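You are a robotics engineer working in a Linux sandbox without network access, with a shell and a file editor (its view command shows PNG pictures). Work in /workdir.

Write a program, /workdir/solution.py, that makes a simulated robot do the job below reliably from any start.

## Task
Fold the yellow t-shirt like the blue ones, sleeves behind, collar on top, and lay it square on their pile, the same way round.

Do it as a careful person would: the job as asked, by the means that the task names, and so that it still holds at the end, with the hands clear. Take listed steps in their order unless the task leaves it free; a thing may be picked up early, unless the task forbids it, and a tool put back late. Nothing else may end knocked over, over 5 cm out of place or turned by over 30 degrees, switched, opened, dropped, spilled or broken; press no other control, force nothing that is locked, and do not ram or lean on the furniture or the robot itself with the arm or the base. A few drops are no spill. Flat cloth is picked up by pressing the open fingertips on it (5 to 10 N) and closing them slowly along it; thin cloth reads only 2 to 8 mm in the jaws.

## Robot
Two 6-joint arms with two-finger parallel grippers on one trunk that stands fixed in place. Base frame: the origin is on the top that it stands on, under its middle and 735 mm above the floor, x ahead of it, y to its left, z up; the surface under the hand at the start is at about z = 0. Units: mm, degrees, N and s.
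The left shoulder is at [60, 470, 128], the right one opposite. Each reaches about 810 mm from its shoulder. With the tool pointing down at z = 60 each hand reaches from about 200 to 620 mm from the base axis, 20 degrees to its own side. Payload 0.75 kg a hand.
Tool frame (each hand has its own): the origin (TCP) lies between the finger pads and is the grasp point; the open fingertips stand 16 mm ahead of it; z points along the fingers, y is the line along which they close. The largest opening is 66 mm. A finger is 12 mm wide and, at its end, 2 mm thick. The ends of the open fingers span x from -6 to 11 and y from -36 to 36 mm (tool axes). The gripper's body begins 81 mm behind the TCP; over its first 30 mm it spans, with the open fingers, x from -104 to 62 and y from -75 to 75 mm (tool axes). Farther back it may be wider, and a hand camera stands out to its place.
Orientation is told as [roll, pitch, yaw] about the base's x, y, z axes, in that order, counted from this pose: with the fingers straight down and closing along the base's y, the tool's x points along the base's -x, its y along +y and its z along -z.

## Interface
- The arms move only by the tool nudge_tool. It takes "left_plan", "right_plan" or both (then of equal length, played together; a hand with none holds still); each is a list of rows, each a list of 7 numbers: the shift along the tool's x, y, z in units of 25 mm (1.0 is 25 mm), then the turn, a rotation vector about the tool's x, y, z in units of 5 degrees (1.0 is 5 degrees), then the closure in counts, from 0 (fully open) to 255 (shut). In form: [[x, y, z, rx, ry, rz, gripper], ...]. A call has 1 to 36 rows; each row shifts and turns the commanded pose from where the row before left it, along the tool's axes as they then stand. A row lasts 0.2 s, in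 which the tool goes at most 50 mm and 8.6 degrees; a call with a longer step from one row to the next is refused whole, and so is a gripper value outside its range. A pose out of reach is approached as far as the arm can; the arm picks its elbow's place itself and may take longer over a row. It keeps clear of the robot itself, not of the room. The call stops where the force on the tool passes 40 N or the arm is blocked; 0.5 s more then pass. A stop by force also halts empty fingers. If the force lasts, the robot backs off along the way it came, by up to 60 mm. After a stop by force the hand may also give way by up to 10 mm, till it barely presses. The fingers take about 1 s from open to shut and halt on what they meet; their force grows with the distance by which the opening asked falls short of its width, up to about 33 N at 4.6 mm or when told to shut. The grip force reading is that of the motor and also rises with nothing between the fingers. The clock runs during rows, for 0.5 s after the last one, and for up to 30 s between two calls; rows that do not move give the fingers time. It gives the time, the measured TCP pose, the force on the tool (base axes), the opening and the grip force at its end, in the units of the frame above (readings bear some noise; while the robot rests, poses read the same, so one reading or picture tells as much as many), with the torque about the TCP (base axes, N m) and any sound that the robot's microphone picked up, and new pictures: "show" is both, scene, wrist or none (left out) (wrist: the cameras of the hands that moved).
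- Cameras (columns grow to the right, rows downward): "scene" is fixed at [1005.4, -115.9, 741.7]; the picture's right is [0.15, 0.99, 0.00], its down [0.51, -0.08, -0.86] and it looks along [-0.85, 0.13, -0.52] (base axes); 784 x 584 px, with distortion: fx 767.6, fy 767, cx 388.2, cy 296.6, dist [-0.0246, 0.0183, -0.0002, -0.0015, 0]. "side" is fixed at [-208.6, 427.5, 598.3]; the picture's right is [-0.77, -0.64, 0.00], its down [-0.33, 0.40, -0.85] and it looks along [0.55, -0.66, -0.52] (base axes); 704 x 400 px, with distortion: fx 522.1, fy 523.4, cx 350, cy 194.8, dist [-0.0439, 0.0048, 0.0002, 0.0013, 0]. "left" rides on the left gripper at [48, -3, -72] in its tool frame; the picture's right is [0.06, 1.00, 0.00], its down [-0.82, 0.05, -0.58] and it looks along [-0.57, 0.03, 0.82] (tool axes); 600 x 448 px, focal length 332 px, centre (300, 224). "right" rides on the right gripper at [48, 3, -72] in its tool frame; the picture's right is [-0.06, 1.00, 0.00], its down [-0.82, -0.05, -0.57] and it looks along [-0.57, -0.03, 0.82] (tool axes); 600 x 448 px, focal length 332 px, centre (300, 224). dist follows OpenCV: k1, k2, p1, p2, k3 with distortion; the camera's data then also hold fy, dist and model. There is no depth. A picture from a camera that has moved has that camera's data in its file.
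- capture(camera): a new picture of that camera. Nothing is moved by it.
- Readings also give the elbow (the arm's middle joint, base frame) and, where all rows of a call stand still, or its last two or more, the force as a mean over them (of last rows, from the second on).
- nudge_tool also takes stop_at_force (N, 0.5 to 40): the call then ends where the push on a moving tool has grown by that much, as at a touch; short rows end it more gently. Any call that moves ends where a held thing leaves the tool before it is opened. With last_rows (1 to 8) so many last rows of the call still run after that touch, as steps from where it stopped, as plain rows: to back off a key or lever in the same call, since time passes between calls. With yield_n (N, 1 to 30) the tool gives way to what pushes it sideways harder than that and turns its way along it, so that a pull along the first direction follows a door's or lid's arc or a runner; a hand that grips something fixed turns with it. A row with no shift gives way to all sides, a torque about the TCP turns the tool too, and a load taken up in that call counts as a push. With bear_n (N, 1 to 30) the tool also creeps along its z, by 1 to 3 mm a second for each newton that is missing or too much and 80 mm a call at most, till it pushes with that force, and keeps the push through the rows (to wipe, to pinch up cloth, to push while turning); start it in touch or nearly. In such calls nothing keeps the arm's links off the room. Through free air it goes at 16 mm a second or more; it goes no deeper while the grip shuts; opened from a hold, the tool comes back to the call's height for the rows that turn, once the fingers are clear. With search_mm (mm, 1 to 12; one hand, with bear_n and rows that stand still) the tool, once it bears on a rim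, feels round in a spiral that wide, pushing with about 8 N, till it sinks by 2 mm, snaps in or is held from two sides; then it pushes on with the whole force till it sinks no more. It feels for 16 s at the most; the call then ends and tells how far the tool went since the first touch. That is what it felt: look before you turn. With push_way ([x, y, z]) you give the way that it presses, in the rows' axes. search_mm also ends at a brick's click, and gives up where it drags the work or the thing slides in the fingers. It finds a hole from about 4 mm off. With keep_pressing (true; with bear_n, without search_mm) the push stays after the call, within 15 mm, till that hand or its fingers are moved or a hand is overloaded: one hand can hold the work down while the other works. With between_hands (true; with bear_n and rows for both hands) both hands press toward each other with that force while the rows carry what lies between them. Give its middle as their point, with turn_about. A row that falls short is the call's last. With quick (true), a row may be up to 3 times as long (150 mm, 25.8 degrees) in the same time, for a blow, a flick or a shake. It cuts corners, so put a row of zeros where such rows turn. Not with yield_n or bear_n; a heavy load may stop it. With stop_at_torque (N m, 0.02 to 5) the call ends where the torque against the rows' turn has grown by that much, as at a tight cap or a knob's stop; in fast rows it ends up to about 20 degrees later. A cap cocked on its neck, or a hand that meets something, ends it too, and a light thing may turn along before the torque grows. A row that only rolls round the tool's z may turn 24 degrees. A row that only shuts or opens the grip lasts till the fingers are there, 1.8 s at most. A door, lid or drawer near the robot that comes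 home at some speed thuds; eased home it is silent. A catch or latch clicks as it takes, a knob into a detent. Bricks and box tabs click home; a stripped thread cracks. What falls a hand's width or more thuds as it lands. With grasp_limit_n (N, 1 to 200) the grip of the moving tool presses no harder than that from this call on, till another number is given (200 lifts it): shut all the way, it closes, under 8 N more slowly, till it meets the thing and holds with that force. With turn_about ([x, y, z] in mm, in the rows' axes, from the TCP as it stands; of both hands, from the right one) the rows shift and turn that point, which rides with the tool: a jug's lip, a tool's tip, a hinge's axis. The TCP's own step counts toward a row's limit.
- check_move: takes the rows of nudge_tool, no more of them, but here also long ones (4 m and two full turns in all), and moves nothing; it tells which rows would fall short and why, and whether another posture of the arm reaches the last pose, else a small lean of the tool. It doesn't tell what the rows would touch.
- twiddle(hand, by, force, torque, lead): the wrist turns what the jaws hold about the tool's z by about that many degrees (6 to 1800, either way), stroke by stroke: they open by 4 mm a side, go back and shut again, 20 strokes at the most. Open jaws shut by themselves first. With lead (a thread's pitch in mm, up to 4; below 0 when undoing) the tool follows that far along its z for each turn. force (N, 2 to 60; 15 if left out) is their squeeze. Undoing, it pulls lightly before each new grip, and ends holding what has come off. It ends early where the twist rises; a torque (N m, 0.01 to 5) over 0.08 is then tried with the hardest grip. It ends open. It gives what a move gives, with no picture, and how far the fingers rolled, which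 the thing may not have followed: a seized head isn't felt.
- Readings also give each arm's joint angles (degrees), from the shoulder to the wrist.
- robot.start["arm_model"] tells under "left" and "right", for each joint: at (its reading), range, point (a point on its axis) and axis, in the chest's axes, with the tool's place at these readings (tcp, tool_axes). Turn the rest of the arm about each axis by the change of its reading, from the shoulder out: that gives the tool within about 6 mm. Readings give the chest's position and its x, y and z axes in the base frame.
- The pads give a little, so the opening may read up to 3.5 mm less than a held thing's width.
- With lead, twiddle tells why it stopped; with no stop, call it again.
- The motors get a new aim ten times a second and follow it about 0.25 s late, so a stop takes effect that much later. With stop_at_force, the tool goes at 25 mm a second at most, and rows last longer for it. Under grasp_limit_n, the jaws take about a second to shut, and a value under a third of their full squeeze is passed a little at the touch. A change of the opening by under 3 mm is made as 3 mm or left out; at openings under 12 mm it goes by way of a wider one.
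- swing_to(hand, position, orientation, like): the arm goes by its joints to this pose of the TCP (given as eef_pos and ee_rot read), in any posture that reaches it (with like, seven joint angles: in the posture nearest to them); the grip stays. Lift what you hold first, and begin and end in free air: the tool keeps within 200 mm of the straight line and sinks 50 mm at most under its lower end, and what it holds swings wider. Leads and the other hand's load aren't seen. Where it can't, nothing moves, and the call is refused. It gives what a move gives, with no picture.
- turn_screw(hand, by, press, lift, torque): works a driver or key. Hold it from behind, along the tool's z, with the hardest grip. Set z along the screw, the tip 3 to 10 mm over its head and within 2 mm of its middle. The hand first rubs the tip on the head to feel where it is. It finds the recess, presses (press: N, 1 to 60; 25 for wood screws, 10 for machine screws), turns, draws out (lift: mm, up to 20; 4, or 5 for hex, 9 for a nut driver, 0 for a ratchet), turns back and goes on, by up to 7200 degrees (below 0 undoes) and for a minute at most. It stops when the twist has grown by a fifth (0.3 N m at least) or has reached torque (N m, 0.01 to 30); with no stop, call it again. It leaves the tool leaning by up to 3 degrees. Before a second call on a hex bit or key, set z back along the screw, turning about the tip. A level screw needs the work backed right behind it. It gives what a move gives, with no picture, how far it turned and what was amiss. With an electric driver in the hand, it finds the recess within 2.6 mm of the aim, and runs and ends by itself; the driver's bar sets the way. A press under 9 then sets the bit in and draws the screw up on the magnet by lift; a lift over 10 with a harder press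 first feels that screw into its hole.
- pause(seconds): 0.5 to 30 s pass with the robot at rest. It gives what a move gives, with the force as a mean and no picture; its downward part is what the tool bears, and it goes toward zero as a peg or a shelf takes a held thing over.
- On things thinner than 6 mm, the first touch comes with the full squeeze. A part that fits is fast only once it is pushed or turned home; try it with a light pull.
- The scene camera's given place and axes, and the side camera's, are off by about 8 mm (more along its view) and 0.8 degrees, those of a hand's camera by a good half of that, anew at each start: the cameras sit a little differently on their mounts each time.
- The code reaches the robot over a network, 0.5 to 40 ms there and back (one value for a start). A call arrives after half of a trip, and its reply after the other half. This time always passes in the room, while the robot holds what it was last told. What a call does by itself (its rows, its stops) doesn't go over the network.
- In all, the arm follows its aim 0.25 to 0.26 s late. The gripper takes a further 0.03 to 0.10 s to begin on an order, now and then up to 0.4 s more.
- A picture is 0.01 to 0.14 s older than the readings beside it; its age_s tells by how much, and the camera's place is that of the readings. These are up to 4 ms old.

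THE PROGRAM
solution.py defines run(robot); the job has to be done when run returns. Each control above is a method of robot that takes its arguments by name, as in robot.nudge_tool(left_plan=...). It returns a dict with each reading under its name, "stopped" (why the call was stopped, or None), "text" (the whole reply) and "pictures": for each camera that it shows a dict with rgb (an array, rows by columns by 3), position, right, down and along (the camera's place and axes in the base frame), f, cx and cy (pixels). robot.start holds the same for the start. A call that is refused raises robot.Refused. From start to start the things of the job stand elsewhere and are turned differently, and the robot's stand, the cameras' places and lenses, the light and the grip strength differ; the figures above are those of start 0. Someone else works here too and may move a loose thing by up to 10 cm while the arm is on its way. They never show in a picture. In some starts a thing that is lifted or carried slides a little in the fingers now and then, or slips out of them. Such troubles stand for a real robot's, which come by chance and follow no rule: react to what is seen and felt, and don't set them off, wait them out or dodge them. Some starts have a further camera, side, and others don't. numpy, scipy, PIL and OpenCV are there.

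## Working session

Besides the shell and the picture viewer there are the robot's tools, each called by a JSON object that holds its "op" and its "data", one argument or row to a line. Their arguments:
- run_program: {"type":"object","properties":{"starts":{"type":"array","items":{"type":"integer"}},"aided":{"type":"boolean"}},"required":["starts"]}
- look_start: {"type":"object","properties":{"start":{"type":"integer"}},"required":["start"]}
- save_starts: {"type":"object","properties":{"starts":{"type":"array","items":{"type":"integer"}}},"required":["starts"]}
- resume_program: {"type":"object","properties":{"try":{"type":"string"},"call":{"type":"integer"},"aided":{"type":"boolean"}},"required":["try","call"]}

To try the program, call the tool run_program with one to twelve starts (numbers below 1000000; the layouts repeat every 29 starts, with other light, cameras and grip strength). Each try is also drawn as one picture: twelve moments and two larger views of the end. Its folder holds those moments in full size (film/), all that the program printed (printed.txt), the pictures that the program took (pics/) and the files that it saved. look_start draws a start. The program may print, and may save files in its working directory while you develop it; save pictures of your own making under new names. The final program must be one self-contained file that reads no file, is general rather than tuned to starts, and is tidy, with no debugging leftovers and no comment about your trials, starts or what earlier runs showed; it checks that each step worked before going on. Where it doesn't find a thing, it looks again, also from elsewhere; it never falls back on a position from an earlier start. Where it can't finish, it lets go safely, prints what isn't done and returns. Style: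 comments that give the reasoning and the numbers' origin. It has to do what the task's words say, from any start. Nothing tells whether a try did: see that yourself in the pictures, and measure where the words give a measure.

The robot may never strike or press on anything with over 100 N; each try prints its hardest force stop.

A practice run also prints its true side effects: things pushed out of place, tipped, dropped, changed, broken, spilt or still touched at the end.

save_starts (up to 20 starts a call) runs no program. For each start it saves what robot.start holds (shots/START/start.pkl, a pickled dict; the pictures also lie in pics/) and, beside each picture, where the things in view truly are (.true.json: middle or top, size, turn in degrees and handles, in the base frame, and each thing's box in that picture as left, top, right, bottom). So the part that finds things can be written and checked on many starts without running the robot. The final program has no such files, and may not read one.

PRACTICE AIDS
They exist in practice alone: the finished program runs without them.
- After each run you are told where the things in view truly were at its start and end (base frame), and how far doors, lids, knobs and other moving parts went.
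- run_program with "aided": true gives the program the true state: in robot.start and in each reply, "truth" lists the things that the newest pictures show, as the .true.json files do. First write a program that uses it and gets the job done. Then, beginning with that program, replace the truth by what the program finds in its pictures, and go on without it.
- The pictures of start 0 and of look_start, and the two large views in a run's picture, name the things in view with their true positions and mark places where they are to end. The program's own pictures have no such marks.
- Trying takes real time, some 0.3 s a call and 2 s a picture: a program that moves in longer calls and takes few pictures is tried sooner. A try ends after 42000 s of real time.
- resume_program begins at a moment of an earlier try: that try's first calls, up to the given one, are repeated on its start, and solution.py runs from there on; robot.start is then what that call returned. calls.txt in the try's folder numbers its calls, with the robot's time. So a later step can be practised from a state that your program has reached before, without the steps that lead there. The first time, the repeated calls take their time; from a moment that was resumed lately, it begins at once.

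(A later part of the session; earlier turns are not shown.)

```bash
cd /workdir && cat src/e_spread.py
```

```text
# --------------------------------------------------------- opening the shirt
# The shirt is opened as a person does it: hung up by two points, drawn taut and laid down
# again. Hung by its sleeves it lets the hem fall free; hung by the hem's corners it is flat.

# Sizes of this shirt when it lies flat (origin: middle of the hem).
BODY_WIDTH, BODY_LENGTH, SPAN, ARMPIT, CUFF, SHOULDERS = 310.0, 430.0, 440.0, 250.0, 312.0, 395.0
MIDDLE = np.array([330.0, 0.0])       # where both hands reach well
SLANTS = np.arange(-50, 51, 10)       # degrees from the x axis at which the shirt may be laid


def densely(corners, spacing=15.0):
    """Points along a chain of straight lines."""
    return np.vstack([np.linspace(a, b, int(np.linalg.norm(np.subtract(b, a)) / spacing) + 2)
                      for a, b in zip(corners, corners[1:])])


def both_sides(points):
    return np.vstack([points, np.multiply(points, [-1, 1])])


# The outline leaves out the sleeves, which may lie any way.
FLAT_OUTLINE = both_sides(np.vstack([densely([(0, 0), (BODY_WIDTH / 2, 0), (BODY_WIDTH / 2, ARMPIT - 40)]),
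                                     densely([(125, SHOULDERS), (50, BODY_LENGTH), (0, BODY_LENGTH - 14)], 8.0)]))


def fit_flat(mask, starts, outline=FLAT_OUTLINE):
    """The frame in which the flat shirt's outline fits the patch best, and the mean miss (rms, mm).
    starts: guesses of the shirt's middle and the bearing of its collar."""
    distance, outline = signed_distance(mask), outline - [0, BODY_LENGTH / 2]

    def misses(change, start):
        pose = start + change
        return ndimage.map_coordinates(distance, cells(Frame(pose[:2], heading(pose[2])).place(outline)).T[::-1],
                                       order=1, mode="nearest")

    fits = [(least_squares(misses, np.zeros(3), loss="soft_l1", f_scale=5.0, x_scale=[10, 10, 3], max_nfev=40,
                           args=(start,)), start) for start in np.array(starts)]
    best, start = min(fits, key=lambda fit: fit[0].cost)
    pose = start + best.x
    centre = Frame(pose[:2], heading(pose[2]))
    return Frame(centre.place((0, -BODY_LENGTH / 2)), centre.v), np.sqrt(np.mean(best.fun ** 2))


def reach_cost(hand, xy):
    """Upright fingers reach the table from 230 to 560 mm from the shoulder; leaning, to 700.
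    The arm has to pass the pole on its way."""
    base = shoulder(hand)[:2]
    distance = np.linalg.norm(xy - base, axis=-1)
    nearest = base + (xy - base) * np.clip((base - xy) @ base / distance ** 2, 0, 1)[..., None]
    return (short_of(distance, 260) / 25) ** 2 + (short_of(560, distance) / 45) ** 2 + (short_of(680, distance) / 5) ** 2 \
        + (short_of(np.linalg.norm(nearest, axis=-1), 90) / 8) ** 2


def hand_at(frame, side):
    return "left" if side * frame.u[1] > 0 else "right"


def lay_spots(table, width, depth, directions, by_hem):
    """Places to lay the hanging shirt, with their costs, best first: frames whose origin is where the hands end
    up, and whose v runs along the cloth that trails behind them."""
    origins = np.stack(np.meshgrid(np.arange(60, 660, 10), np.arange(-300, 301, 15)), -1).reshape(-1, 1, 2)
    half = BODY_WIDTH / 2
    cloth = [(u, v) for u in np.linspace(-half, half, 7) for v in np.linspace(0, depth - 40, 8)]
    cloth += both_sides([(SPAN / 2, depth - 75), (SPAN / 2 - 20, depth - 160)] if by_hem else
                        [(width / 2, 0), (width / 2 - 30, 70)]).tolist()
    spots = []
    for direction in directions:
        frame = Frame((0, 0), heading(direction))

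        def laid(*points):
            return origins + frame.place(points)

        room = sample(table.room, laid(*cloth, (0, depth))).min(1)
        cost = (short_of(room, 45) / 25) ** 2 + (short_of(room, 12) / 3) ** 2
        cost += (short_of(table.inside(laid(*cloth)).min(1), 20) / 8) ** 2
        for side in (-1, 1):
            hand, held = hand_at(frame, side), laid((side * width / 2, 0), (side * width / 2, depth + 20))
            cost += reach_cost(hand, held) @ [1, 0.3] + (short_of(np.linalg.norm(held[:, 1], axis=1), 75) / 5) ** 2
            cost += (short_of(np.minimum(sample(table.room, held[:, 0]), table.inside(held[:, 0])), 60) / 20) ** 2
            if by_hem:
                # The folds: the hem is carried up, and each side is best taken by both hands.
                # The hem's edge comes to lie some 25 mm beyond the fingertips.
                strip = laid((side * 50, -18), (side * 50, depth - 35))
                cost += (reach_cost(hand, strip) + (short_of(free_room(strip), [60, 90]) / 5) ** 2).sum(1)
                cost += (short_of(free_room(laid((0, -25))[:, 0]), 30) / 5) ** 2
                pair = laid((side * half, -5), (side * (SPAN / 2 - 15), depth - 135))
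                cost += np.min([reach_cost(a, pair[:, 0]) + reach_cost(b, pair[:, 1])
                                for a, b in itertools.permutations(HANDS)], axis=0).clip(0, 12) / 2
            else:
                cost += reach_cost(hand, laid((side * half, depth - 60))[:, 0])
        start = laid((0, depth + 40))[:, 0]
        cost += (short_of(np.linalg.norm(start, axis=1), 80) / 10) ** 2 + (short_of(start[:, 0], 60) / 10) ** 2
        cost += (np.sin(np.radians(direction)) / 0.4) ** 2
        spots.append((cost.min(), Frame(origins[cost.argmin(), 0], frame.v)))
    return sorted(spots, key=lambda spot: spot[0])


def near_bearing(degrees, near, period=360.0):
    return near + (degrees - near + period / 2) % period - period / 2


def laying_stops(frame, u, depth, drag, closing, floor=0.0, z=10.0):
    """Stops that lay hanging cloth on a floor of this height, for a hand at u in the frame. The lower end
    touches down while the hand already moves along, and it goes farther than it sinks, so that the cloth
    is drawn out straight. closing: the hand's present closing direction; z: where it lets go."""
    closing = near_bearing(bearing(frame.v), closing, 180)
    pitch = 35 * np.sign(heading(closing) @ frame.v)
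    return [stop(frame.place((u, depth + drag)), floor + depth + 25, closing),
            stop(frame.place((u, depth + drag - 50)), floor + depth - 30, closing),
            stop(frame.place((u, 45)), floor + z + 30, closing, pitch, EASY)] + \
        withdrawal(frame.place((u, 0)), floor + z, closing, pitch, -15 * frame.v)


def edge_grips(corners, middle, bite):
    """Pinches across the line between two corners, 15 mm in from its ends. The inner fingertip comes
    down on the cloth, bite mm from its edge, and the outer one beside it. Returns them and the opening."""
    along = unit(corners[1] - corners[0])
    inward = across(along) * np.sign(across(along) @ (middle - corners[0]))
    return [(corner + 15 * way * along + (bite - 10) / 2 * inward, bearing(inward))
            for corner, way in zip(corners, (1, -1))], bite + 10


def tip_grips(ends, bite):
    """Pinches on two points that stick out, such as the sleeves. Returns them and the opening."""
    along = unit(ends[1] - ends[0])
    return [(end + (bite - 13) * way * along, bearing(along) + 90) for end, way in zip(ends, (1, -1))], 40.0


class Laying:
    """How hanging cloth is to be laid: with its trailing end toward one of the directions."""

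    def __init__(self, table, directions, by_hem):
        self.table, self.directions, self.by_hem = table, np.ravel(directions), by_hem
        self.depth = BODY_LENGTH - (15 if by_hem else 60)
        self.taut = BODY_WIDTH - 10 if by_hem else SPAN - 20

    def spots(self, width):
        return [spot for _, spot in lay_spots(self.table, width, self.depth, self.directions, self.by_hem)[:6]]

    def stops(self, width):
        """The best spot at which both hands can lay it, and their stops, if there is one."""
        for spot in self.spots(width):
            # The cloth is drawn along as far as both hands can begin ahead of it.
            for drag in (45, 35, 25, 15, 5, -10, -25, -60, -100, -140, -180):
                ways = {hand: laying_stops(spot, SIDE[hand] * np.sign(spot.u[1]) * width / 2, self.depth, drag, 0.0)
                        for hand in HANDS}
                if all(postures(hand, way[0], self.table, np.zeros((0, 4)))[1].min() < 20 for hand, way in ways.items()):
                    break
            if Plan(ways, self.table).cost < IMPOSSIBLE:
                return spot, ways
        return None, None


class SidewaysLaying(Laying):
    """The arms cannot cross. To turn the shirt round, they lay the hem straight ahead of the robot,
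    with the rest of it away from the pile, and then change corners."""

    def __init__(self, table):
        super().__init__(table, -100 * np.sign(table.pile.frame.origin[1]), True)

    def spots(self, width):
        way = heading(self.directions[0])
        return [Frame(MIDDLE - [back, 0] - 25 * way, way) for back in (15, 0, 30)]


def hanging_plan(bench, grips, laying, ordered):
    """A plan that hangs the shirt up by two pinches. ordered: the first is the left hand's."""
    apart, plans = np.linalg.norm(grips[0][0] - grips[1][0]), []
    # The laying is planned along, so that the wrists start from a posture that allows it.
    spot, lay = laying.stops(laying.taut)
    for order in [grips] if ordered else itertools.permutations(grips):
        line = order[0][0] - order[1][0]
        if spot and line[1] > -0.4 * apart and apart > 90:       # else the arms would cross or the hands touch
            ways = {}
            for hand, (xy, closing) in zip(HANDS, order):
                closing = near_bearing(closing, bearing(-across(line)), 180)
                ways[hand] = approach(xy, closing) + [stop(xy, 70, closing)] + [
                    stop(MIDDLE + [0, SIDE[hand] * width / 2], laying.depth + 30, 0)
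                    for width in (min(apart, laying.taut), laying.taut)] + lay[hand]
            plans.append(Plan(ways, bench.table))
    return min(plans, key=lambda plan: plan.cost, default=None)


def hang_and_lay(bench, plan, laying):
    """Hangs the pinched shirt up, draws it taut and lays it down. Returns the frame that it was laid in."""
    arms = bench.arms
    plan.follow(arms, PINCHED + 2)
    width = pull_taut(arms, SPAN + 30) - 4
    spot, lay = laying.stops(width)
    if not spot:
        raise Trouble("there is no room to lay the shirt")
    ways = {hand: [stop(tip, tip[2], 0)] + lay[hand] for hand, tip in tips(arms).items()}
    bench.lay_down(Plan(ways, bench.table, {hand: arms.joints(hand) for hand in HANDS}), 30.0)
    return spot


def fetch(bench, bite):
    """Takes the shirt to the middle of the table with one hand. Lifted high, it falls open."""
    pile, centre = bench.table.pile, MAP_POINTS[bench.mask].mean(0)
    if bench.on_pile():
        # Pinched just below its collar, a packet comes undone.
        covered = MAP_POINTS[signed_distance(bench.mask & pile.mask) < -25]
        xy = min(covered, key=lambda xy: np.linalg.norm(xy - pile.frame.place((0, pile.length / 2 - 70))), default=centre)
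        pinches = [(xy, closing, pile.height + 24) for closing in (0, 45, 90, 135)]
    else:
        edges = sorted(bench.outline[::20], key=lambda xy: np.linalg.norm(xy - MIDDLE))[:4]
        pinches = [(xy + (bite - 10) * unit(centre - xy), bearing(centre - xy), 0.0) for xy in edges]
    # It is laid across the table, toward the pile, and ends far enough from that for a hand to get between.
    side = np.sign(pile.frame.origin[1])
    end = np.array([MIDDLE[0] - 30, side * min(np.min(side * MAP_POINTS[pile.mask][:, 1]) - 130, 110)])
    start, high = end - [0, side * 220], BODY_LENGTH + 40
    plans = [bench.plan([approach(xy, closing, z) + [stop(xy, z + 130, closing), stop((xy + 2 * start) / 3, high, closing),
                                                     stop(start, high, closing), stop(start, 300, closing)]
                         + withdrawal(end, 30, closing, 0, 0)], 40.0) for xy, closing, z in pinches]
    plan = min(plans, key=lambda plan: plan.cost)
    bench.pinch(plan, bite + 20, look=not bench.on_pile())
    bench.lay_down(plan, 40.0)


def against(pile):
    """Turning the packet over turns its collar round, so it has to start out pointing against the pile's."""
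    return 0 if pile.frame.v[0] < 0 else 180


def sleeve_end(outline, side):
    """The middle of a sleeve's outermost part, on an outline given in the flat shirt's frame."""
    upper = outline[outline[:, 1] > ARMPIT - 40]
    outermost = upper[side * upper[:, 0] > np.max(side * upper[:, 0]) - 18]
    return outermost[np.argmin(np.abs(outermost[:, 1] - outermost[:, 1].mean()))]


def find_hem(mask, spot):
    """The corners of the edge that is most like the hem, which is straight and as long as the body is wide,
    and by how many mm it misses that. The edge that the hands have just drawn straight does not count."""
    outline = rim(mask, 4.0)
    back, ahead = outline - np.roll(outline, 8, axis=0), np.roll(outline, -8, axis=0) - outline
    bend = near_bearing(bearing(ahead.T) - bearing(back.T), 0)
    corners = np.flatnonzero((bend == ndimage.maximum_filter1d(bend, 15, mode="wrap")) & (bend > 40))
    edges = [(None, np.inf)]
    for first, last in itertools.permutations(corners, 2):
        ends, edge = outline[[first, last]], np.roll(outline, -first, axis=0)[:(last - first) % len(outline)][6:-5]
        if len(edge) > 30 and spot.local(ends)[:, 1].max() > 70:
            bulge = np.abs((edge - edge[0]) @ across(unit(edge[-1] - edge[0]))).max()
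            edges.append((ends, np.hypot((np.linalg.norm(ends[1] - ends[0]) - 0.95 * BODY_WIDTH) / 3, bulge)))
    return min(edges, key=lambda edge: edge[1])


def holds(bench, flat, spot, bite):
    """Ways to take the shirt next, the most promising first: the pinches, their opening, the laying, and
    whether the hands are set. flat: its frame if it lies nearly flat. spot: where it was laid last."""
    table, outline, middle = bench.table, bench.outline, bench.outline.mean(0)
    forward = against(table.pile)
    by_hem, by_tips = Laying(table, SLANTS + forward, True), Laying(table, SLANTS + [[0], [180]], False)

    def corners(frame, *ways):
        return [outline[np.argmax(frame.local(outline) @ way)] for way in ways]

    if flat:
        # Only with this corner of the hem in the left hand does it come down face down and the right way round.
        left = -heading(forward)[0] * (-1 if bench.face_up() else 1)
        hem = corners(flat, (left, -1.2), (-left, -1.2))
        yield *edge_grips(hem, middle, bite), by_hem, True
        yield *edge_grips(hem[::-1], middle, bite), SidewaysLaying(table), True
        yield *tip_grips(flat.place([sleeve_end(flat.local(outline), side) for side in (-1, 1)]), bite), by_tips, False
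    elif spot and abs(spot.v[1]) > 0.9:
        # It was laid sideways, and the hands change corners.
        left = -np.sign(spot.u[1])
        yield *edge_grips(corners(spot, (left, -1.5), (-left, -1.5)), middle, bite), by_hem, True
    elif spot:
        # If it hung by its sleeves, the hem trails: a straight edge as wide as the body, square to the laying.
        hem = corners(spot, (-1, 1.2), (1, 1.2))
        width, slant = np.diff(spot.local(hem), axis=0)[0]
        bulge = np.abs(sample(signed_distance(bench.mask), np.linspace(*hem, 20))).max()
        if 0.8 < width / BODY_WIDTH < 1.1 and abs(slant) < width / 4 and bulge < 26:
            yield *edge_grips(hem, middle, bite), by_hem, False
    if spot:
        # What hung lowest is a sleeve or a corner of the hem. With the farther one of the two
        # held points it makes a better pair, and in a few such steps that pair is the sleeves.
        lowest, = corners(spot, (0, 1))
        held = max(corners(spot, (-1, -1), (1, -1)), key=lambda xy: np.linalg.norm(xy - lowest))
        yield *tip_grips([lowest, held], bite), by_tips, False
    # Of a heap, the two points that lie farthest apart mostly are the sleeves.
    apart = np.linalg.norm(outline[:, None] - outline, axis=2)
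    yield *tip_grips(outline[list(np.unravel_index(apart.argmax(), apart.shape))], bite), by_tips, False


def open_out(bench):
    """Lays the shirt flat and face down, with its collar against the pile's. Returns its frame."""
    spot, repeats, misses, shifts = None, 0, 0, 0
    for attempt in range(24):
        bench.look()
        middle = MAP_POINTS[bench.mask].mean(0)
        frame, miss = fit_flat(bench.mask, [[*middle, direction] for direction in range(0, 360, 30)])
        # A shirt that is twisted stays so while it hangs by its hem; after some repeats it is opened afresh.
        flat = frame if miss < 14 and repeats % 4 < 3 else None
        if miss < 14 and not bench.face_up() and frame.v @ heading(against(bench.table.pile)) > 0.5:
            # A sleeve that lies far in has taken its shoulder under the chest. Each repeat lowers the demands.
            shortest = min(side * sleeve_end(frame.local(rim(bench.mask)), side)[0] for side in (-1, 1))
            if miss < 9.5 + 1.5 * repeats and shortest > SPAN / 2 - 48 - 6 * repeats:
                return frame
        bite = 24 + 5 * (misses % 3)
        try:
            if shifts < 3 and make_room(bench):
                shifts += 1
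                continue
            for grips, opening, laying, ordered in () if bench.on_pile() or misses > 3 else holds(bench, flat, spot, bite):
                plan = hanging_plan(bench, grips, laying, ordered)
                if plan and plan.cost < AWKWARD:
                    bench.pinch(plan, opening)
                    spot, repeats = None, repeats + (miss < 14)
                    spot = hang_and_lay(bench, plan, laying)
                    break
            else:
                spot = None
                fetch(bench, bite)
            misses = 0
        except Trouble:
            bench.let_go()
            misses += 1
    raise Trouble("the shirt could not be laid flat")
```

```bash
cd /workdir && cat src/f_fold.py src/g_pile.py
```

```text
# ------------------------------------------------------------------ folding

def arch(start, end, closing, z_end):
    """Stops that turn pinched cloth over from start to end, along a low arch that keeps it just
    slack. Toward the end the fingers point back at the fold, so that the flap lies flat."""
    way, reach = unit(end - start), np.linalg.norm(end - start) / 2
    back = -35 * heading(closing) @ way
    stops = [stop(start + way * reach * along, z_end + 0.8 * reach * up, closing, back * share, EASY)
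             for along, up, share in ((0.45, 0.65, 0), (1.0, 1.0, 0.2), (1.55, 0.65, 0.8))]
    return stops + withdrawal(end, z_end, closing, back, 12 * way)


def crease(pile, v):
    """How far from the middle a side is folded. The packet widens by some 20 mm when it is turned over, and by
    more if the collar lies toward the pole, where one side is folded with a single hand. The flap is widest
    at the hem, where a narrow one would spring open."""
    return pile.width / 2 - np.interp(v, [0, SHOULDERS], [15, 7]) - 4 * (against(pile) == 180)


def loose_ends(bench, frame, side, bite):
    """Where to pinch the sleeve and the hem's corner of one side, as far as they lie beyond the
    crease, and where each of these points would lie if the shirt were quite flat."""
    outline, inward = frame.local(bench.outline), np.array([side * (bite - 10) / 2, 0])
    beyond = side * outline[:, 0] - crease(bench.table.pile, outline[:, 1])
    upper, lower, ends = outline[:, 1] > ARMPIT - 40, outline[:, 1] < 90, []
    if beyond[upper].max() > 22:
        # While the shirt hangs by its hem, a shoulder may roll under. Flat, it reaches as far out as the body;
        # the sleeve is drawn in by about 0.4 of what it lacks.
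        whole = frame.local(rim(bench.mask))
        end, seen = sleeve_end(outline, side), sleeve_end(whole, side)
        shoulder_out = np.max(side * whole[whole[:, 1] > SHOULDERS - 17, 0], initial=100)
        rolled_under = 0.4 * short_of(shoulder_out, BODY_WIDTH / 2) * (side * seen[0] > BODY_WIDTH / 2 - 10)
        ends.append((end, end + [side * rolled_under, (CUFF - seen[1]) / 2]))
    if beyond[lower].max() > 22:
        v = outline[np.argmax(outline @ [side, -1.2]), 1] + 18
        ends.append([(side * np.max(side * outline[np.abs(outline[:, 1] - v) < 6, 0]), v)] * 2)
    return [np.array(pair) - inward for pair in ends]


def fold_side(bench, frame, side):
    """Folds one side with its sleeve onto the back: with both hands at once where they
    reach, else the sleeve first. Returns the shirt's frame after that."""
    pile, misses = bench.table.pile, 0
    unmoved = np.array([point for point in frame.local(rim(bench.mask, 12.0)) if side * point[0] < 40])
    for attempt in range(5):
        bite = 24 + 5 * misses
        ends = loose_ends(bench, frame, side, bite)
        if not ends:
            break
        ways, closing = [], bearing(frame.u)
        for end, (u, v) in ends:
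            # What is rolled under is first drawn out, or it would stay as a pleat on the chest.
            start, out, goal = frame.place([end, (u, v), (2 * side * crease(pile, v) - u, v)])
            ways.append(approach(start, closing) + [stop(out, 16, closing, 0, FIRM)] + arch(out, goal, closing, 14))
        plan = bench.plan(ways)
        if plan.cost > AWKWARD and len(ways) > 1:
            plan = bench.plan(ways[:1])
        try:
            bench.pinch(plan, bite + 10)
            bench.lay_down(plan)
        except Trouble:
            bench.let_go()
            misses += 1
        bench.look()
        starts = [[*frame.place((u, BODY_LENGTH / 2 + v)), bearing(frame.v)]
                  for u, v in ((0, 0), (60, 0), (-60, 0), (0, 60), (0, -60))]
        frame, miss = fit_flat(bench.mask, starts, unmoved)
        if miss > 20:
            raise Trouble("the shirt got rumpled while a side was folded")
    return frame


def until_done(bench, act, done, failure, height):
    """Acts and looks until the step is seen to be done. After a trouble the next pinch takes more cloth."""
    for bite in (24, 30, 36):
        try:
            act(bite)
        except Trouble:
            bench.let_go()
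        bench.look(height)
        if done():
            return
    raise Trouble(failure)


def fold_in_half(bench, forward):
    """Carries the hem up to the collar. The front of the chest stays on the table and so stays smooth."""
    pile = bench.table.pile

    def act(bite):
        strip = Block(bench.mask, forward)
        frame, closing = strip.frame, bearing(strip.frame.v)
        grips, opening = edge_grips(strip.lower_corners(), frame.origin, bite)
        # The fold comes midway between the hem's two places, and that is to be a pile's length from the top.
        end = min(2 * (strip.reach[3] - pile.length - 3) + strip.reach[1], strip.reach[3] - 22)
        # A corner that its side fold has dragged inward is drawn out again, by 20 mm at most.
        out = np.abs(frame.local([xy for xy, _ in grips])[:, 0])
        goals = np.clip(crease(pile, 0) - 20, out + 2, out + 20) * [-1, 1]
        for inset in (0, 20, 40):       # close to the pole, the hands reach only some way in from the hem
            plan = bench.plan([approach(xy + inset * frame.v, closing)
                               + arch(xy + inset * frame.v, frame.place((u, end - inset)), closing, 22)
                               for u, (xy, _) in zip(goals, grips)], 35.0)
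            if plan.cost < IMPOSSIBLE:
                break
        bench.pinch(plan, opening)
        bench.lay_down(plan)

    def folded():
        return Block(bench.mask, forward).length < BODY_LENGTH - 60

    check_size(bench, forward, BODY_LENGTH - 10, "the sides are not folded straight")
    until_done(bench, act, folded, "the hem could not be picked up", 12.0)
    check_size(bench, forward, pile.length, "the shirt did not fold in half")


def check_size(bench, forward, length, failure):
    """Gives up on a fold that later steps cannot make neat any more."""
    block, pile = Block(bench.mask, forward), bench.table.pile
    if not -70 < block.width - pile.width < 15 or abs(block.length - length) > 32 or block.reach[[0, 2]].sum() > pile.width + 50:
        raise Trouble(failure)


def turning_plan(bench, forward, bite):
    """A plan that lifts the packet by the corners of its fold and lays it face up on the pile."""
    pile, packet = bench.table.pile, Block(bench.mask, forward)
    frame, depth = packet.frame, packet.reach[[1, 3]].sum()
    grips, _ = edge_grips(packet.lower_corners(), frame.origin, bite)
    # The hands part by 10 mm, since a slack fold sags and draws its corners in.
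    half, closing = np.linalg.norm(grips[0][0] - grips[1][0]) / 2 + 5, bearing(frame.v)
    # The fold comes to lie 23 mm beyond the fingertips.
    spot = Frame(pile.frame.place((0, 23 - (pile.length + depth) / 4)), pile.frame.v)
    # The sleeves may slip out below. If they brushed the pile on the way, the two halves would splay.
    high, ways = pile.top + depth + 35, []
    for side, (xy, _) in zip((-1, 1), grips):
        ways.append(approach(xy, closing, 2) + [stop(xy + 45 * frame.v, 100, closing, 0, EASY),
                                                stop(xy + 0.7 * depth * frame.v, high, closing)]
                    + laying_stops(spot, -side * half, depth, 25, closing, pile.top, 22))
    return bench.plan(ways, 30.0)


# --------------------------------------------------------- sliding the pile
# A packet keeps its shape only while both hands hold it, and the pile may stand beyond one
# hand's reach. Then the pile is slid to where both reach it, and back again with the shirt on it.

# Pushes: the side that leads (degrees from the collar), the way's length, and how far the pile turns on it.
PUSHES = np.array(list(itertools.product((0, 90, 180, 270), (15, 25, 35, 50, 65, 80, 100, 125, 150, 175, 200, 230, 260),
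                                         (-40, -32, -25, -19, -14, -10, -6, -3, 0, 3, 6, 10, 14, 19, 25, 32, 40))), float)
SQUARE = np.array(list(itertools.product(np.linspace(-0.5, 0.5, 5), repeat=2)))


def placed(centres, directions, points):
    """Where points (u, v) lie on the table for many frames at once."""
    v = np.moveaxis(heading(directions), 0, -1)[..., None, :]
    points = np.asarray(points, float)
    return centres[..., None, :] + points[:, :1] * v[..., ::-1] * [1, -1] + points[:, 1:] * v


def pushes(table, centre, direction, room):
    """All pushes from this place of the pile: their costs, the ways of the fingertips and their bearings,
    and the pile's middles and bearings at the end. room: the top view of the distance to obstacles."""
    pile = table.pile
    side, length, turned = PUSHES.T[..., None]
    directions = direction + turned * np.linspace(0, 1, 7)
    steps = np.moveaxis(heading((directions[:, 1:] + directions[:, :-1]) / 2 + side) * length / 6, 0, -1)
    centres = centre + np.cumsum(np.pad(steps, ((0, 0), (1, 0), (0, 0))), axis=1)
    # The pile goes square to the pushed face, and turns the faster the farther from its middle it is pushed.
    depth, breadth = np.where(side % 180, pile.width, pile.length) / 2, np.where(side % 180, pile.length, pile.width) / 2
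    # Its friction acts as if at a radius of 135 mm, or 173 lengthwise. The open fingertips span 33 mm to each side.
    lever = np.where(side % 180, 135, 173) ** 2 * np.radians(turned) / length
    aside = np.clip(lever, 48 - breadth, breadth - 48)
    ahead = np.moveaxis(heading(directions + side), 0, -1)
    fingers = centres - depth[..., None] * ahead + aside[..., None] * ahead[..., ::-1] * [1, -1]
    edges = placed(centres, directions, SQUARE * [pile.width, pile.length])
    clear = np.minimum(sample(room, edges), table.inside(edges) + 10).min(2)
    cost = 1 + (length / 300 + (turned / 40) ** 2 + IMPOSSIBLE * (np.abs(lever - aside) > 10))[:, 0]
    cost += (short_of(clear.min(1), min(15, clear[0, 0])) / 3) ** 2 + (short_of(clear[:, -1], 15) / 8) ** 2
    # The hand comes down 30 mm behind the pile, and its wrist leans farther back.
    behind = fingers - 30 * ahead
    cost += (short_of(sample(room, behind[:, 0]), 45) / 6) ** 2 + (short_of(free_room(behind).min(1), 65) / 6) ** 2
    cost += np.min([reach_cost(hand, fingers - 60 * ahead).max(1) for hand in HANDS], axis=0) / 3
    return cost, fingers, directions + side, centres[:, -1], directions[:, -1]


def poke(xy, z, way):
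    """A stop at which the open fingers, side by side, touch a place from behind. They lean so that only
    their tips touch. A fingertip's side lies 7 mm from its middle."""
    return stop(xy - 7 * heading(way), z, way - 90, 0, EXACT, 25)


def pushing_stops(fingers, ways):
    """At 14 mm up the fingers push the lowest shirt, and the others ride on it."""
    def behind(i, back, z):
        return poke(fingers[i] - back * heading(ways[i]), z, ways[i])

    return [behind(0, 28, HOVER + 20), behind(0, 24, 30), behind(0, 22, 14)] + \
        [behind(i, 0, 14) for i in range(len(fingers))] + [behind(-1, 25, 18), behind(-1, 35, HOVER + 20)]


def pushing_plan(bench, room, judge):
    """The first of up to three pushes that bring the pile to the best place (a beam search), and
    the frame that it should end in. judge: the cost of the pile's middles and bearings."""
    table = Table(bench.table.limits, bench.table.pile, pushing=True)
    cost, fingers, ways, centres, directions = pushes(table, table.pile.frame.origin, bearing(table.pile.frame.v), room)
    total = cost + judge(centres, directions)
    # A row for each place reached: the number of the first push, the cost so far, x, y and the bearing.
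    reached, promise = np.c_[np.arange(len(cost)), cost, centres, directions], total.copy()
    for _ in range(2):
        # Of places that lie close together only the best goes on, so that detours are tried too.
        reached = reached[np.argsort(promise + 5 * reached[:, 1])]
        kept, onward = np.sort(np.unique(np.rint(reached[:, 2:] / [45, 45, 14]), axis=0, return_index=True)[1])[:70], []
        for first, spent, x, y, direction in reached[kept]:
            cost, _, _, *ends = pushes(table, np.array([x, y]), direction, room)
            onward.append(np.c_[np.full(len(cost), first), spent + cost, ends[0], ends[1]])
        reached = np.vstack(onward)
        promise = reached[:, 1] + judge(reached[:, 2:4], reached[:, 4])
        np.minimum.at(total, reached[:, 0].astype(int), promise)
    for i in np.argsort(total)[:10]:
        plan = bench.plan([pushing_stops(fingers[i], ways[i])], 25.0, table)
        if plan.cost < AWKWARD:
            return plan, Frame(centres[i], heading(directions[i]))
    raise Trouble("no hand can get behind the pile")


def push(bench, judge):
    """Pushes the pile once, with the shirt if that lies on it, and finds it again."""
    pile, loaded = bench.table.pile, bench.on_pile()
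    bench.home = bench.home or pile.frame
    # Where the pile stood at first there is room for it, however close that is to an arm's plate.
    stood = (np.abs(bench.home.local(MAP_POINTS)) < [pile.width / 2 + 8, pile.length / 2 + 8]).all(2)
    room = np.maximum(free_room(MAP_POINTS), np.where(stood, 15, -np.inf))
    plan, end = pushing_plan(bench, room if loaded else np.minimum(room, signed_distance(bench.mask)), judge)
    arms = bench.arms
    bench.go_to_start(plan)
    try:
        plan.follow(arms, 2)
        plan.settle(arms)
        plan.follow(arms, -3, step=15.0)
        plan.follow(arms)
    except Trouble:
        bench.let_go()
    bench.find_pile(bench.eyes.inspect(end), end.v + pile.frame.v, "cloth" if loaded else "blue")
    if loaded:
        bench.mask = pile.mask


def laying_cost(centres, directions):
    """How awkward it is for the two hands to lay the packet on a pile in these frames."""
    cost = (near_bearing(directions, 0, 180) / 22) ** 4
    for hand in HANDS:
        held = np.where((np.cos(np.radians(directions)) * SIDE[hand] > 0)[..., None, None],
                        *(placed(centres, directions, [(u, -105), (u, 125)]) for u in (-70, 70)))
        cost = cost + (reach_cost(hand, held) + (short_of(free_room(held), 70) / 8) ** 2
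                       + (short_of(held[..., 0], 60) / 10) ** 2).sum(-1)
    return 2 * np.sqrt(cost)


def distance_from(home, centres, directions):
    """How far a pile in these frames is from its place, in mm; a degree counts as 2.5 mm."""
    return np.hypot(np.linalg.norm(centres - home.origin, axis=-1), 2.5 * near_bearing(directions - bearing(home.v), 0))


def pile_is_home(bench, near=20.0):
    frame = bench.home and bench.table.pile.frame
    return not frame or distance_from(bench.home, frame.origin, bearing(frame.v)) < near


def bring_back(bench):
    """Slides the pile back to within 20 mm of where it stood. After a few pushes, more of the 50 mm
    that the task allows will do."""
    def judge(centres, directions):       # the last 15 mm are not worth another push
        return np.hypot(distance_from(bench.home, centres, directions), 20) / 3

    bench.look(bench.table.pile.height)
    for near in (20, 20, 24, 28, 32, 34, 36, 36):
        try:
            push(bench, judge)
        except Trouble:
            bench.let_go()
        if pile_is_home(bench, near):
            return


def make_room(bench):
    """Slides the pile aside if it stands where the shirt has to be spread. Tells whether it did."""
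    pile = bench.table.pile

    def in_the_way(centres, directions):
        return short_of(np.abs(placed(centres, directions, SQUARE * [pile.width, pile.length])[..., 1]).min(-1), 190) / 6

    if bench.on_pile():
        # Taken off the pile, a packet falls any way, and to sort it out the hands need 110 mm on that side.
        crowded = area(bench.mask) < 1.8 * pile.area and np.abs(MAP_POINTS[pile.mask][:, 1]).min() < 110
    else:
        # Beyond this cost, a hand misses a sleeve or a corner of the hem.
        crowded = lay_spots(bench.table, BODY_WIDTH - 10, BODY_LENGTH - 15, SLANTS + against(pile), True)[0][0] > 30
    if crowded:
        push(bench, in_the_way)
    return crowded


def feel_top(bench):
    """Touches the pile to learn its height better than the pictures tell it."""
    pile, arms = bench.table.pile, bench.arms
    plan = bench.plan([approach(pile.frame.origin, bearing(pile.frame.v), pile.top + 8)])
    bench.go_to_start(plan)
    plan.follow(arms, 2)
    plan.follow(arms)
    hand, = plan.paths
    arms.still({hand: 0}, 12, bear_n=4.0)
    pile.top = np.clip(tips(arms)[hand][2], pile.height, pile.height + 20)
    plan.retreat(arms, 0)


EXTRA = 4


def stack(bench, forward):
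    """Turns the packet over onto the pile, which is first brought within easy reach."""
    pile = bench.table.pile
    for attempt in range(6):
        if laying_cost(pile.frame.origin, bearing(pile.frame.v)) < 16 + 4 * attempt \
                and turning_plan(bench, forward, 28).cost < AWKWARD:
            break
        push(bench, laying_cost)
    feel_top(bench)

    def act(bite):
        bench.find_pile(bench.eyes.inspect(pile.frame), pile.frame.v)
        plan = turning_plan(bench, forward, bite + EXTRA)
        bench.pinch(plan, bite + EXTRA + 16)
        plan.follow(bench.arms, PINCHED + 3)
        plan.settle(bench.arms)       # meanwhile it stops swinging
        bench.lay_down(plan)

    until_done(bench, act, bench.on_pile, "the packet could not be picked up", 12.0)
```

```bash
cd /workdir && cat src/h_run.py; echo ------; cat dev/harness.py; echo ------; cat dev/e15.py; echo -----; cat dev/x.py; echo ----; cat dev/ed.py dev/mk.sh
```

```text
# -------------------------------------------------------------- inspection

COLLAR_SEAM, COLLAR_EDGE = 56.0, 42.0       # radii of the two half circles that border the collar's rib


def seams_and_creases(views, frame, height):
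    """A top view of the packet, 1 mm a cell, in which seams and creases are dark lines, and which of its
    cells show plain cloth. It is made of the red light alone, in which the print looks like the cloth."""
    points = frame.grid(280, 300, 1.0)
    laid, quality = zip(*(project(view, np.dstack([view.colour[..., :2], view.shirt]), height, points) for view in views))
    best = np.argmax([np.mean(seen[40:-40, 40:-40] > 0) + 0.02 * seen.mean() for seen in quality])
    red, green, shirt = np.moveaxis(laid[best], -1, 0)
    plain = cv2.erode(np.uint8((shirt > 0.5) & (quality[best] > 0) & (red > green)), disc(2)) > 0
    around = cv2.GaussianBlur(red * plain, (0, 0), 7.0) / (cv2.GaussianBlur(np.float32(plain), (0, 0), 7.0) + 1e-3)
    return np.where(plain, red / (around + 0.02) - 1, 0).clip(-0.25, 0.25), plain, frame.local(points)


def find_collar(lines, uv):
    """The middle of the collar's half circles."""
    du, dv = np.meshgrid(np.arange(-70, 71.0), np.arange(-70, 71.0))
    radius, lower = np.hypot(du, dv), dv < -15

    def ring(r):
        weights = np.exp(-((radius - r) / 2.5) ** 2) * lower
        return weights / weights.sum()

    pattern = ring((COLLAR_SEAM + COLLAR_EDGE) / 2) - (ring(COLLAR_SEAM) + ring(COLLAR_EDGE)) / 2
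    match = cv2.filter2D(lines, -1, pattern, borderType=cv2.BORDER_CONSTANT)
    return uv[np.unravel_index(match.argmax(), match.shape)]


def deepest_crease(lines, where):
    """How dark the darkest straight line of 40 mm is."""
    du, dv = np.meshgrid(np.arange(-20, 21.0), np.arange(-20, 21.0))
    darkest = 0.0
    for c, s in heading(np.arange(0, 180, 15)).T:
        stroke = np.exp(-((du * s - dv * c) / 2.0) ** 2) * (np.hypot(du, dv) <= 20)
        darkest = max(darkest, -cv2.filter2D(lines * where, -1, stroke / stroke.sum()).min())
    return darkest


def silhouette(views):
    """The packet as seen from above. Taken just over the table, it includes what hangs down beside the pile."""
    return footprint(views, "shirt", 12.0, "shirt")


def faults(pile, views):
    """Measures the packet on the pile. Returns each fault as a share of what is allowed: 25 mm for
    the size and the edges and 15 mm for what sticks out are the task's figures."""
    mask, top = silhouette(views), pile.height + 34
    if area(mask & pile.mask) < 0.5 * pile.area or area(footprint(views, "printed", top)) < 35 ** 2:
        raise Trouble("the shirt does not lie face up on the pile")
    packet = Block(mask, pile.frame.v)
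    core, size = np.array([packet.width, packet.length]), np.array([pile.width, pile.length + 5])
    outline = pile.frame.local(rim(mask))
    beyond = np.array([outline.max(0), -outline.min(0)]) - size / 2
    lines, plain, uv = seams_and_creases(views, packet.frame, top)
    collar = find_collar(lines, uv)
    chest = (cv2.erode(np.uint8(plain), disc(10)) > 0) & (np.linalg.norm(uv - collar, axis=2) > COLLAR_SEAM + 10)
    blue = pile.frame.local(MAP_POINTS[footprint(views, "blue", pile.height) & (signed_distance(pile.mask) < 45)])
    return {"the collar is not in the middle": max(abs(collar[0]) / 22, abs(collar[1] - packet.reach[3]) / 35),
            "the pile has moved under the shirt": np.max(np.abs(blue) - size / 2, initial=0) / 20,
            "the shirt is not of the pile's size": np.abs([core[0] - size[0], *beyond.sum(0)]).max() / 25,
            "the shirt's edges are off the pile's": np.abs(beyond).max() / 25,
            "something sticks out": max((packet.reach[:3] - core[[0, 1, 0]] / 2).max(), beyond.max()) / 15,
            # The blue shirts, with their sloping shoulders, fill 0.9 of their rectangle.
            "the shirt is not square": max((0.9 - packet.fill) / 0.08, abs(pile.frame.u @ packet.frame.v) / 0.15),
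            # The weave alone gives 0.05, a pleat 0.15 and more.
            "the shirt is not smooth": deepest_crease(lines, chest & (np.abs(uv) < core / 2 - 12).all(2)) / 0.15}


def worst_bulge(pile, mask, tucked):
    """Where the packet's sides bulge most, apart from the places (side, v) that are tucked in already:
    by how much, the side, where along it, and how far out its edge ought to be."""
    points, bulges = pile.frame.local(MAP_POINTS[mask]), []
    along = np.arange(15 - pile.length / 2, pile.length / 2 - 20, 4.0)
    for side in (-1, 1):
        out = np.array([np.max(side * points[np.abs(points[:, 1] - v) < 3, 0], initial=0) for v in along])
        edge = np.clip(np.percentile(out, 35), pile.width / 2 - 10, pile.width / 2)
        for done, v in tucked:
            out[(done == side) & (np.abs(along - v) < 38)] = 0
        bulges.append((out.max() - edge, side, np.average(along, weights=np.exp((out - out.max()) / 3)), edge))
    return max(bulges)


def tuck_in(bench, bulge, side, v, edge):
    """Lifts what hangs over the pile's side and pushes it in under the chest, just over the pile's top.
    The fingers go 14 mm too far, since the cloth springs back."""
    pile, arms = bench.table.pile, bench.arms
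    out, beside = max(edge + bulge, pile.width / 2) + 16, pile.width / 2 + 8
    plan = bench.plan([[poke(pile.frame.place((side * u, v)), pile.top + z, bearing(-side * pile.frame.u)) for u, z in (
        (out + 10, 90), (out, 15), (out, -8), (beside, 4), (beside, 10), (edge - 14, 10), (out, 14), (out + 10, 90))]],
        25.0, Table(bench.table.limits, pile, pushing=True))
    bench.go_to_start(plan)
    plan.follow(arms, 1, closure={hand: closure_for(40) for hand in plan.paths})
    plan.follow(arms, 4, step=10.0)
    plan.settle(arms)
    plan.follow(arms, 5, step=10.0)
    plan.settle(arms)
    plan.follow(arms)


def examine(bench, allowed, tucks=0):
    """Makes sure that the shirt lies neatly on the pile, and first tucks in its sides so many times at most."""
    pile = bench.table.pile
    views = bench.eyes.inspect(pile.frame)
    shares, tucked = faults(pile, views), []
    while len(tucked) < tucks:
        bulge, side, v, edge = worst_bulge(pile, silhouette(views), tucked)
        if bulge < 8:
            break
        tucked.append((side, v))
        try:
            tuck_in(bench, bulge, side, v, edge)
        except Trouble:
            bench.let_go()
        views = bench.eyes.inspect(pile.frame)
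        shares = faults(pile, views)
    if max(shares.values()) > allowed:
        raise Trouble(max(shares, key=shares.get))


# ----------------------------------------------------------------- the job

# The share of each limit that the attempts may use up. The first ones leave room for the
# cameras' error of some 4 mm; later, a result at the limit is better than yet another folding.
ALLOWANCES = (0.85, 0.9, 1.0, 1.1, 1.25, 1.5)
LAST_START = 7 * 3600       # seconds; an attempt that began later might not end in the time given


def fold_and_stack(bench, allowed):
    if not bench.table:
        bench.get_ready()
    frame = open_out(bench)
    for side in (-1, 1):
        frame = fold_side(bench, frame, side)
    fold_in_half(bench, frame.v)
    stack(bench, frame.v)
    examine(bench, allowed, 4)
    if not pile_is_home(bench):
        bring_back(bench)
        examine(bench, allowed + 0.4)       # only to see that nothing has shifted


def run(robot):
    bench, began, undone = Bench(robot), time.monotonic(), []

    def succeeds(step, *arguments):
        """Runs a step. After a trouble, notes what is not done and lets go."""
        try:
            step(*arguments)
            return True
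        except (Trouble, robot.Refused) as trouble:
            undone.append(str(trouble))
            with contextlib.suppress(robot.Refused):
                bench.let_go()
            return False

    for allowed in ALLOWANCES:
        undone.clear()
        if succeeds(fold_and_stack, bench, allowed) or time.monotonic() - began > LAST_START:
            break
    if undone and not pile_is_home(bench):
        succeeds(bring_back, bench)
    if not pile_is_home(bench, 45):
        undone.append("the pile is not back in its place")
    succeeds(travel, bench.arms, {hand: REST_POSE for hand in HANDS})
    print("Not done: " + "; ".join(undone) if undone else "The shirt is folded and lies on the pile.")
------
# ---- development harness
import os, pickle, time, re, sys
T0=time.time()
START=int(re.search(r'start(\d+)',os.getcwd()).group(1)) if re.search(r'start(\d+)',os.getcwd()) else -1
def log(*a):
    with open('log.txt','a') as f: print(*a,file=f)
np.set_printoptions(precision=1,suppress=True,linewidth=200)
class Spy:
    def __init__(s,robot): s.r=robot; s.start=robot.start; s.Refused=robot.Refused; s.n=0; s.truth=robot.start.get('truth'); s.t=0
    def __getattr__(s,name):
        def f(**kw):
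            t=time.time(); r=getattr(s.r,name)(**kw); s.n+=1
            if r.get('truth'): s.truth=r['truth']
            if name!='capture':
                hs=[h for h in HANDS if h+'_plan' in kw]
                odd=[x[:150] for x in r['text'].split('\n') if not re.match(r'(stops so far|t:|left_|right_|chest|(left|right) joints allow)',x)]
                log(f"  c{s.n} t={r['t']} (+{r['t']-s.t:.1f} sim, {time.time()-t:.0f} real)",len(kw.get(hs[0]+'_plan')) if hs else name,{k:v for k,v in kw.items() if 'plan' not in k} or '',*[f"{h[0]}:{np.round(r[h+'_eef_pos']).astype(int).tolist()} F{np.round(r[h+'_ft_force']).astype(int).tolist()} w{r[h+'_width']}" for h in hs],odd or '')
                s.t=r['t']
            return r
        return f
def shirt_truth(robot):
    return ([t for t in robot.truth or [] if 'yellow' in t['name']] or [None])[0]
def save_top(name,colour):
    cv2.imwrite(name+'.jpg',np.clip(colour[::-1,::-1,::-1]*215,0,255).astype(np.uint8))
def snap(robot,tag,cams=('scene','side')):
    for c in cams:
        r=robot.capture(camera=c); cv2.imwrite(f's{robot.n:03d}_{tag}_{c}.jpg',np.asarray(r['pictures'][c]['rgb'])[...,::-1])
    t=shirt_truth(robot)
    log(tag,'call',robot.n,{k:t[k] for k in ('own_corners','neck','lies_open','top_z')} if t else '')
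def dump(name,obj):
    pickle.dump(obj,open(name+'.pkl','wb'))
def vdump(name,views): dump(name,[{k:x for k,x in v.__dict__.items() if k not in('colour','printed','shirt','blue','cloth')} for v in views])
def vload(name):
    out=[]
    for d in pickle.load(open(name,'rb')):
        v=View.__new__(View); v.__dict__.update(d); mark_colours(v); out.append(v)
    return out
def setup(robot,fresh=False):
    robot=Spy(robot); arms=Arms(robot); eyes=Eyes(arms); f=f'/workdir/cal/{START}.pkl'
    if os.path.exists(f) and not fresh:
        arms.zero_error,arms.mount_error,eyes.fingers=pickle.load(open(f,'rb'))
        arms.closure={h:0 if arms.width(h)>20 else 255 for h in HANDS}
    else:
        t=time.process_time(); views=eyes.calibrate(); log('calib',len(views),time.process_time()-t,arms.zero_error,arms.mount_error)
        os.makedirs('/workdir/cal',exist_ok=True); pickle.dump((arms.zero_error,arms.mount_error,eyes.fingers),open(f,'wb')); vdump('calviews',views)
    return robot,arms,eyes
import traceback
def instrument(robot):
    look,plan,unlike,pinch,let_go=Bench.look,Bench.plan,Bench.unlike,Bench.pinch,Bench.let_go; n=[0]; G=globals()
    def look2(s,height=4.0,views=None):
        views=views or s.eyes.survey(); n[0]+=1; stage=sys._getframe(1).f_code.co_name
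        if stage=='until_done': stage=sys._getframe(2).f_code.co_name
        vdump(f'v_{n[0]:02d}_{stage}',views); look(s,height,views); b=Block(s.mask); t=shirt_truth(robot)
        log('LOOK',n[0],stage,'call',robot.n,'area',round(area(s.mask)/100),'print',round(area(s.printed)/100),'block',round(b.width),round(b.length),b.reach.round(),round(b.fill,2),t and [np.int32(t['corners']).tolist(),np.int32(t['neck']).tolist(),t['top_z']])
    def pinch2(s,p,*a,**k):
        log('PLAN',round(p.cost),{h:w[0,:2].round() for h,w in p.stops.items()})
        try: pinch(s,p,*a,**k)
        finally: log('PINCH',*[f"{h[0]} w{s.arms.width(h)} tip{tips(s.arms)[h].round()} tilt{np.degrees(np.arcsin(s.arms.pose(h)[1][2,:2])).round()} el{s.arms.joints(h)[2]:.0f}" for h in p.paths])
    def unlike2(s,h,xy): r=unlike(s,h,xy); log('UNLIKE',round(r,2)); return r
    def let_go2(s): log('TROUBLE',repr(sys.exc_info()[1]),[f.name for f in traceback.extract_tb(sys.exc_info()[2])]); let_go(s)
    Bench.look,Bench.unlike,Bench.pinch,Bench.let_go=look2,unlike2,pinch2,let_go2
    def wrap(name,show):
        f=G[name]
        def g(*a,**k): t=time.process_time(); r=f(*a,**k); log(name.upper(),show(r),f'({time.process_time()-t:.1f}s)'); return r
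        G[name]=g
    fr=lambda f:f'{f.origin.round()} {bearing(f.v):.0f}'
    wrap('fit_flat',lambda r:f'{fr(r[0])} {r[1]:.1f}'); wrap('pull_taut',round); wrap('hang_and_lay',fr); wrap('fetch',str); wrap('loose_ends',lambda r:np.round(r).tolist())
    wrap('pushing_plan',lambda r:f'{list(r[0].paths)} cost {r[0].cost:.0f} to {fr(r[1])}'); wrap('turning_plan',lambda r:round(r.cost))
    fp=Bench.find_pile
    def fp2(s,views,*a):
        fp(s,views,*a)
        if len(views)==3: log('FOUND',fr(s.table.pile.frame),'TRUE',blue(robot))
    Bench.find_pile=fp2
def cached_bench(robot):
    robot,arms,eyes=setup(robot); instrument(robot); b=Bench(robot); b.arms,b.eyes=arms,eyes
    views=eyes.survey(); close=eyes.inspect(Pile(views).frame.origin); vdump('v_pile',close); b.table=Table(table_limits(views),Pile(close)); p=b.table.pile
    log('PILE',p.frame.origin.round(),round(bearing(p.frame.v)),p.width,p.length,p.height,b.table.limits.tolist()); return robot,b
def blue(robot):
    return [(np.int32(t['centre']).tolist(),round(near_bearing(t['yaw']+90,0))) for t in robot.truth or [] if 'blue' in t['name']]
def true_result(robot):
    t=shirt_truth(robot); b=[x for x in robot.truth or [] if 'blue' in x['name']]
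    if not t or not b: return
    b=max(b,key=lambda x:x['centre'][2]); F=Frame(b['centre'][:2],heading(b['yaw']+90))
    log('TRUTH in pile frame',{k:np.int32(np.c_[F.local(np.reshape(t[k],(-1,3))[:,:2]),np.reshape(t[k],(-1,3))[:,2]]).tolist() for k in('corners','own_corners','neck','centre') if k in t},{k:t[k] for k in t if k in('size','top_z','lies_open','yaw')})
------
real_run=run
class Cap(BaseException): pass
def run(robot):
    robot=Spy(robot); instrument(robot); G=globals(); n=[0]
    ready,fa,hp,pinch=Bench.get_ready,faults,hanging_plan,Bench.pinch
    def ready2(b):
        ready(b); p=b.table.pile; log('PILE',p.frame.origin.round(),round(bearing(p.frame.v)),p.width,p.length,p.height,b.table.limits.tolist()); log('TRUE',blue(robot))
        os.makedirs('/workdir/cal',exist_ok=True); pickle.dump((b.arms.zero_error,b.arms.mount_error,b.eyes.fingers),open(f'/workdir/cal/{START}.pkl','wb'))
    def fa2(pile,views):
        n[0]+=1; vdump(f'v_laid{n[0]}',views); dump(f'pile{n[0]}',{**pile.__dict__,'frame':(pile.frame.origin,pile.frame.v)}); log(f'MEASURE laid{n[0]} call',robot.n,'min',round((time.time()-T0)/60))
        r=fa(pile,views); b=Block(footprint(views,'shirt',12.,'shirt'),pile.frame.v); log('FAULTS',round(b.width),round(b.length),' '.join(f"{k}{v:.2f}" for k,v in zip('col pile size edge out sq smooth'.split(),r.values()))); true_result(robot); return r
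    def hp2(b,grips,laying,ordered):
        r=hp(b,grips,laying,ordered); log('HOLD',('side' if isinstance(laying,SidewaysLaying) else 'hem' if laying.by_hem else 'tips'),r and round(r.cost)); return r
    def pinch2(*a,**k):
        if time.time()-T0>CAP*60: raise Cap()
        return pinch(*a,**k)
    Bench.get_ready=ready2; G['faults']=fa2; G['hanging_plan']=hp2; Bench.pinch=pinch2
    try: real_run(robot)
    except Cap: log('CAPPED')
    except Exception: log(traceback.format_exc()); raise
    log('END call',robot.n,'min',round((time.time()-T0)/60),blue(robot))
CAP=100
-----
CAP=170
_ft,_wb,_se=feel_top,worst_bulge,Plan.settle
NST=[START//2]
def feel_top(b):
    global EXTRA
    _ft(b); NST[0]+=1; EXTRA=(-4,14)[NST[0]%2]; log('FELT',b.table.pile.top,EXTRA)
def worst_bulge(*a): r=_wb(*a); log('BULGE',np.round(r)); return r
def settle2(s,arms,*a):
    _se(s,arms,*a)
    if sys._getframe(1).f_code.co_name=='act' and 'tmp' not in os.getcwd():
        log('HANG',tips(arms)); snap(arms.robot,'hang',[c for c in('scene','side') if c in arms.robot.start['pictures']])
Plan.settle=settle2
----
A,B,C,D,E,F,G,H=('/workdir/src/'+n+'.py' for n in('a_arm','b_see','c_move','d_grip','e_spread','f_fold','g_pile','h_run'))
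def sub(f,a,b,n=1):
    s=open(f).read(); assert s.count(a)==n,(f,a,s.count(a)); open(f,'w').write(s.replace(a,b))
def between(f,a,b,new):
    s=open(f).read(); i=s.index(a); j=s.index(b,i) if b else len(s); open(f,'w').write(s[:i]+new+s[j:])
#!/bin/bash
cd /workdir; cat src/[a-y]_*.py dev/harness.py "$@" > solution.py; python3 -m py_compile solution.py && date
```

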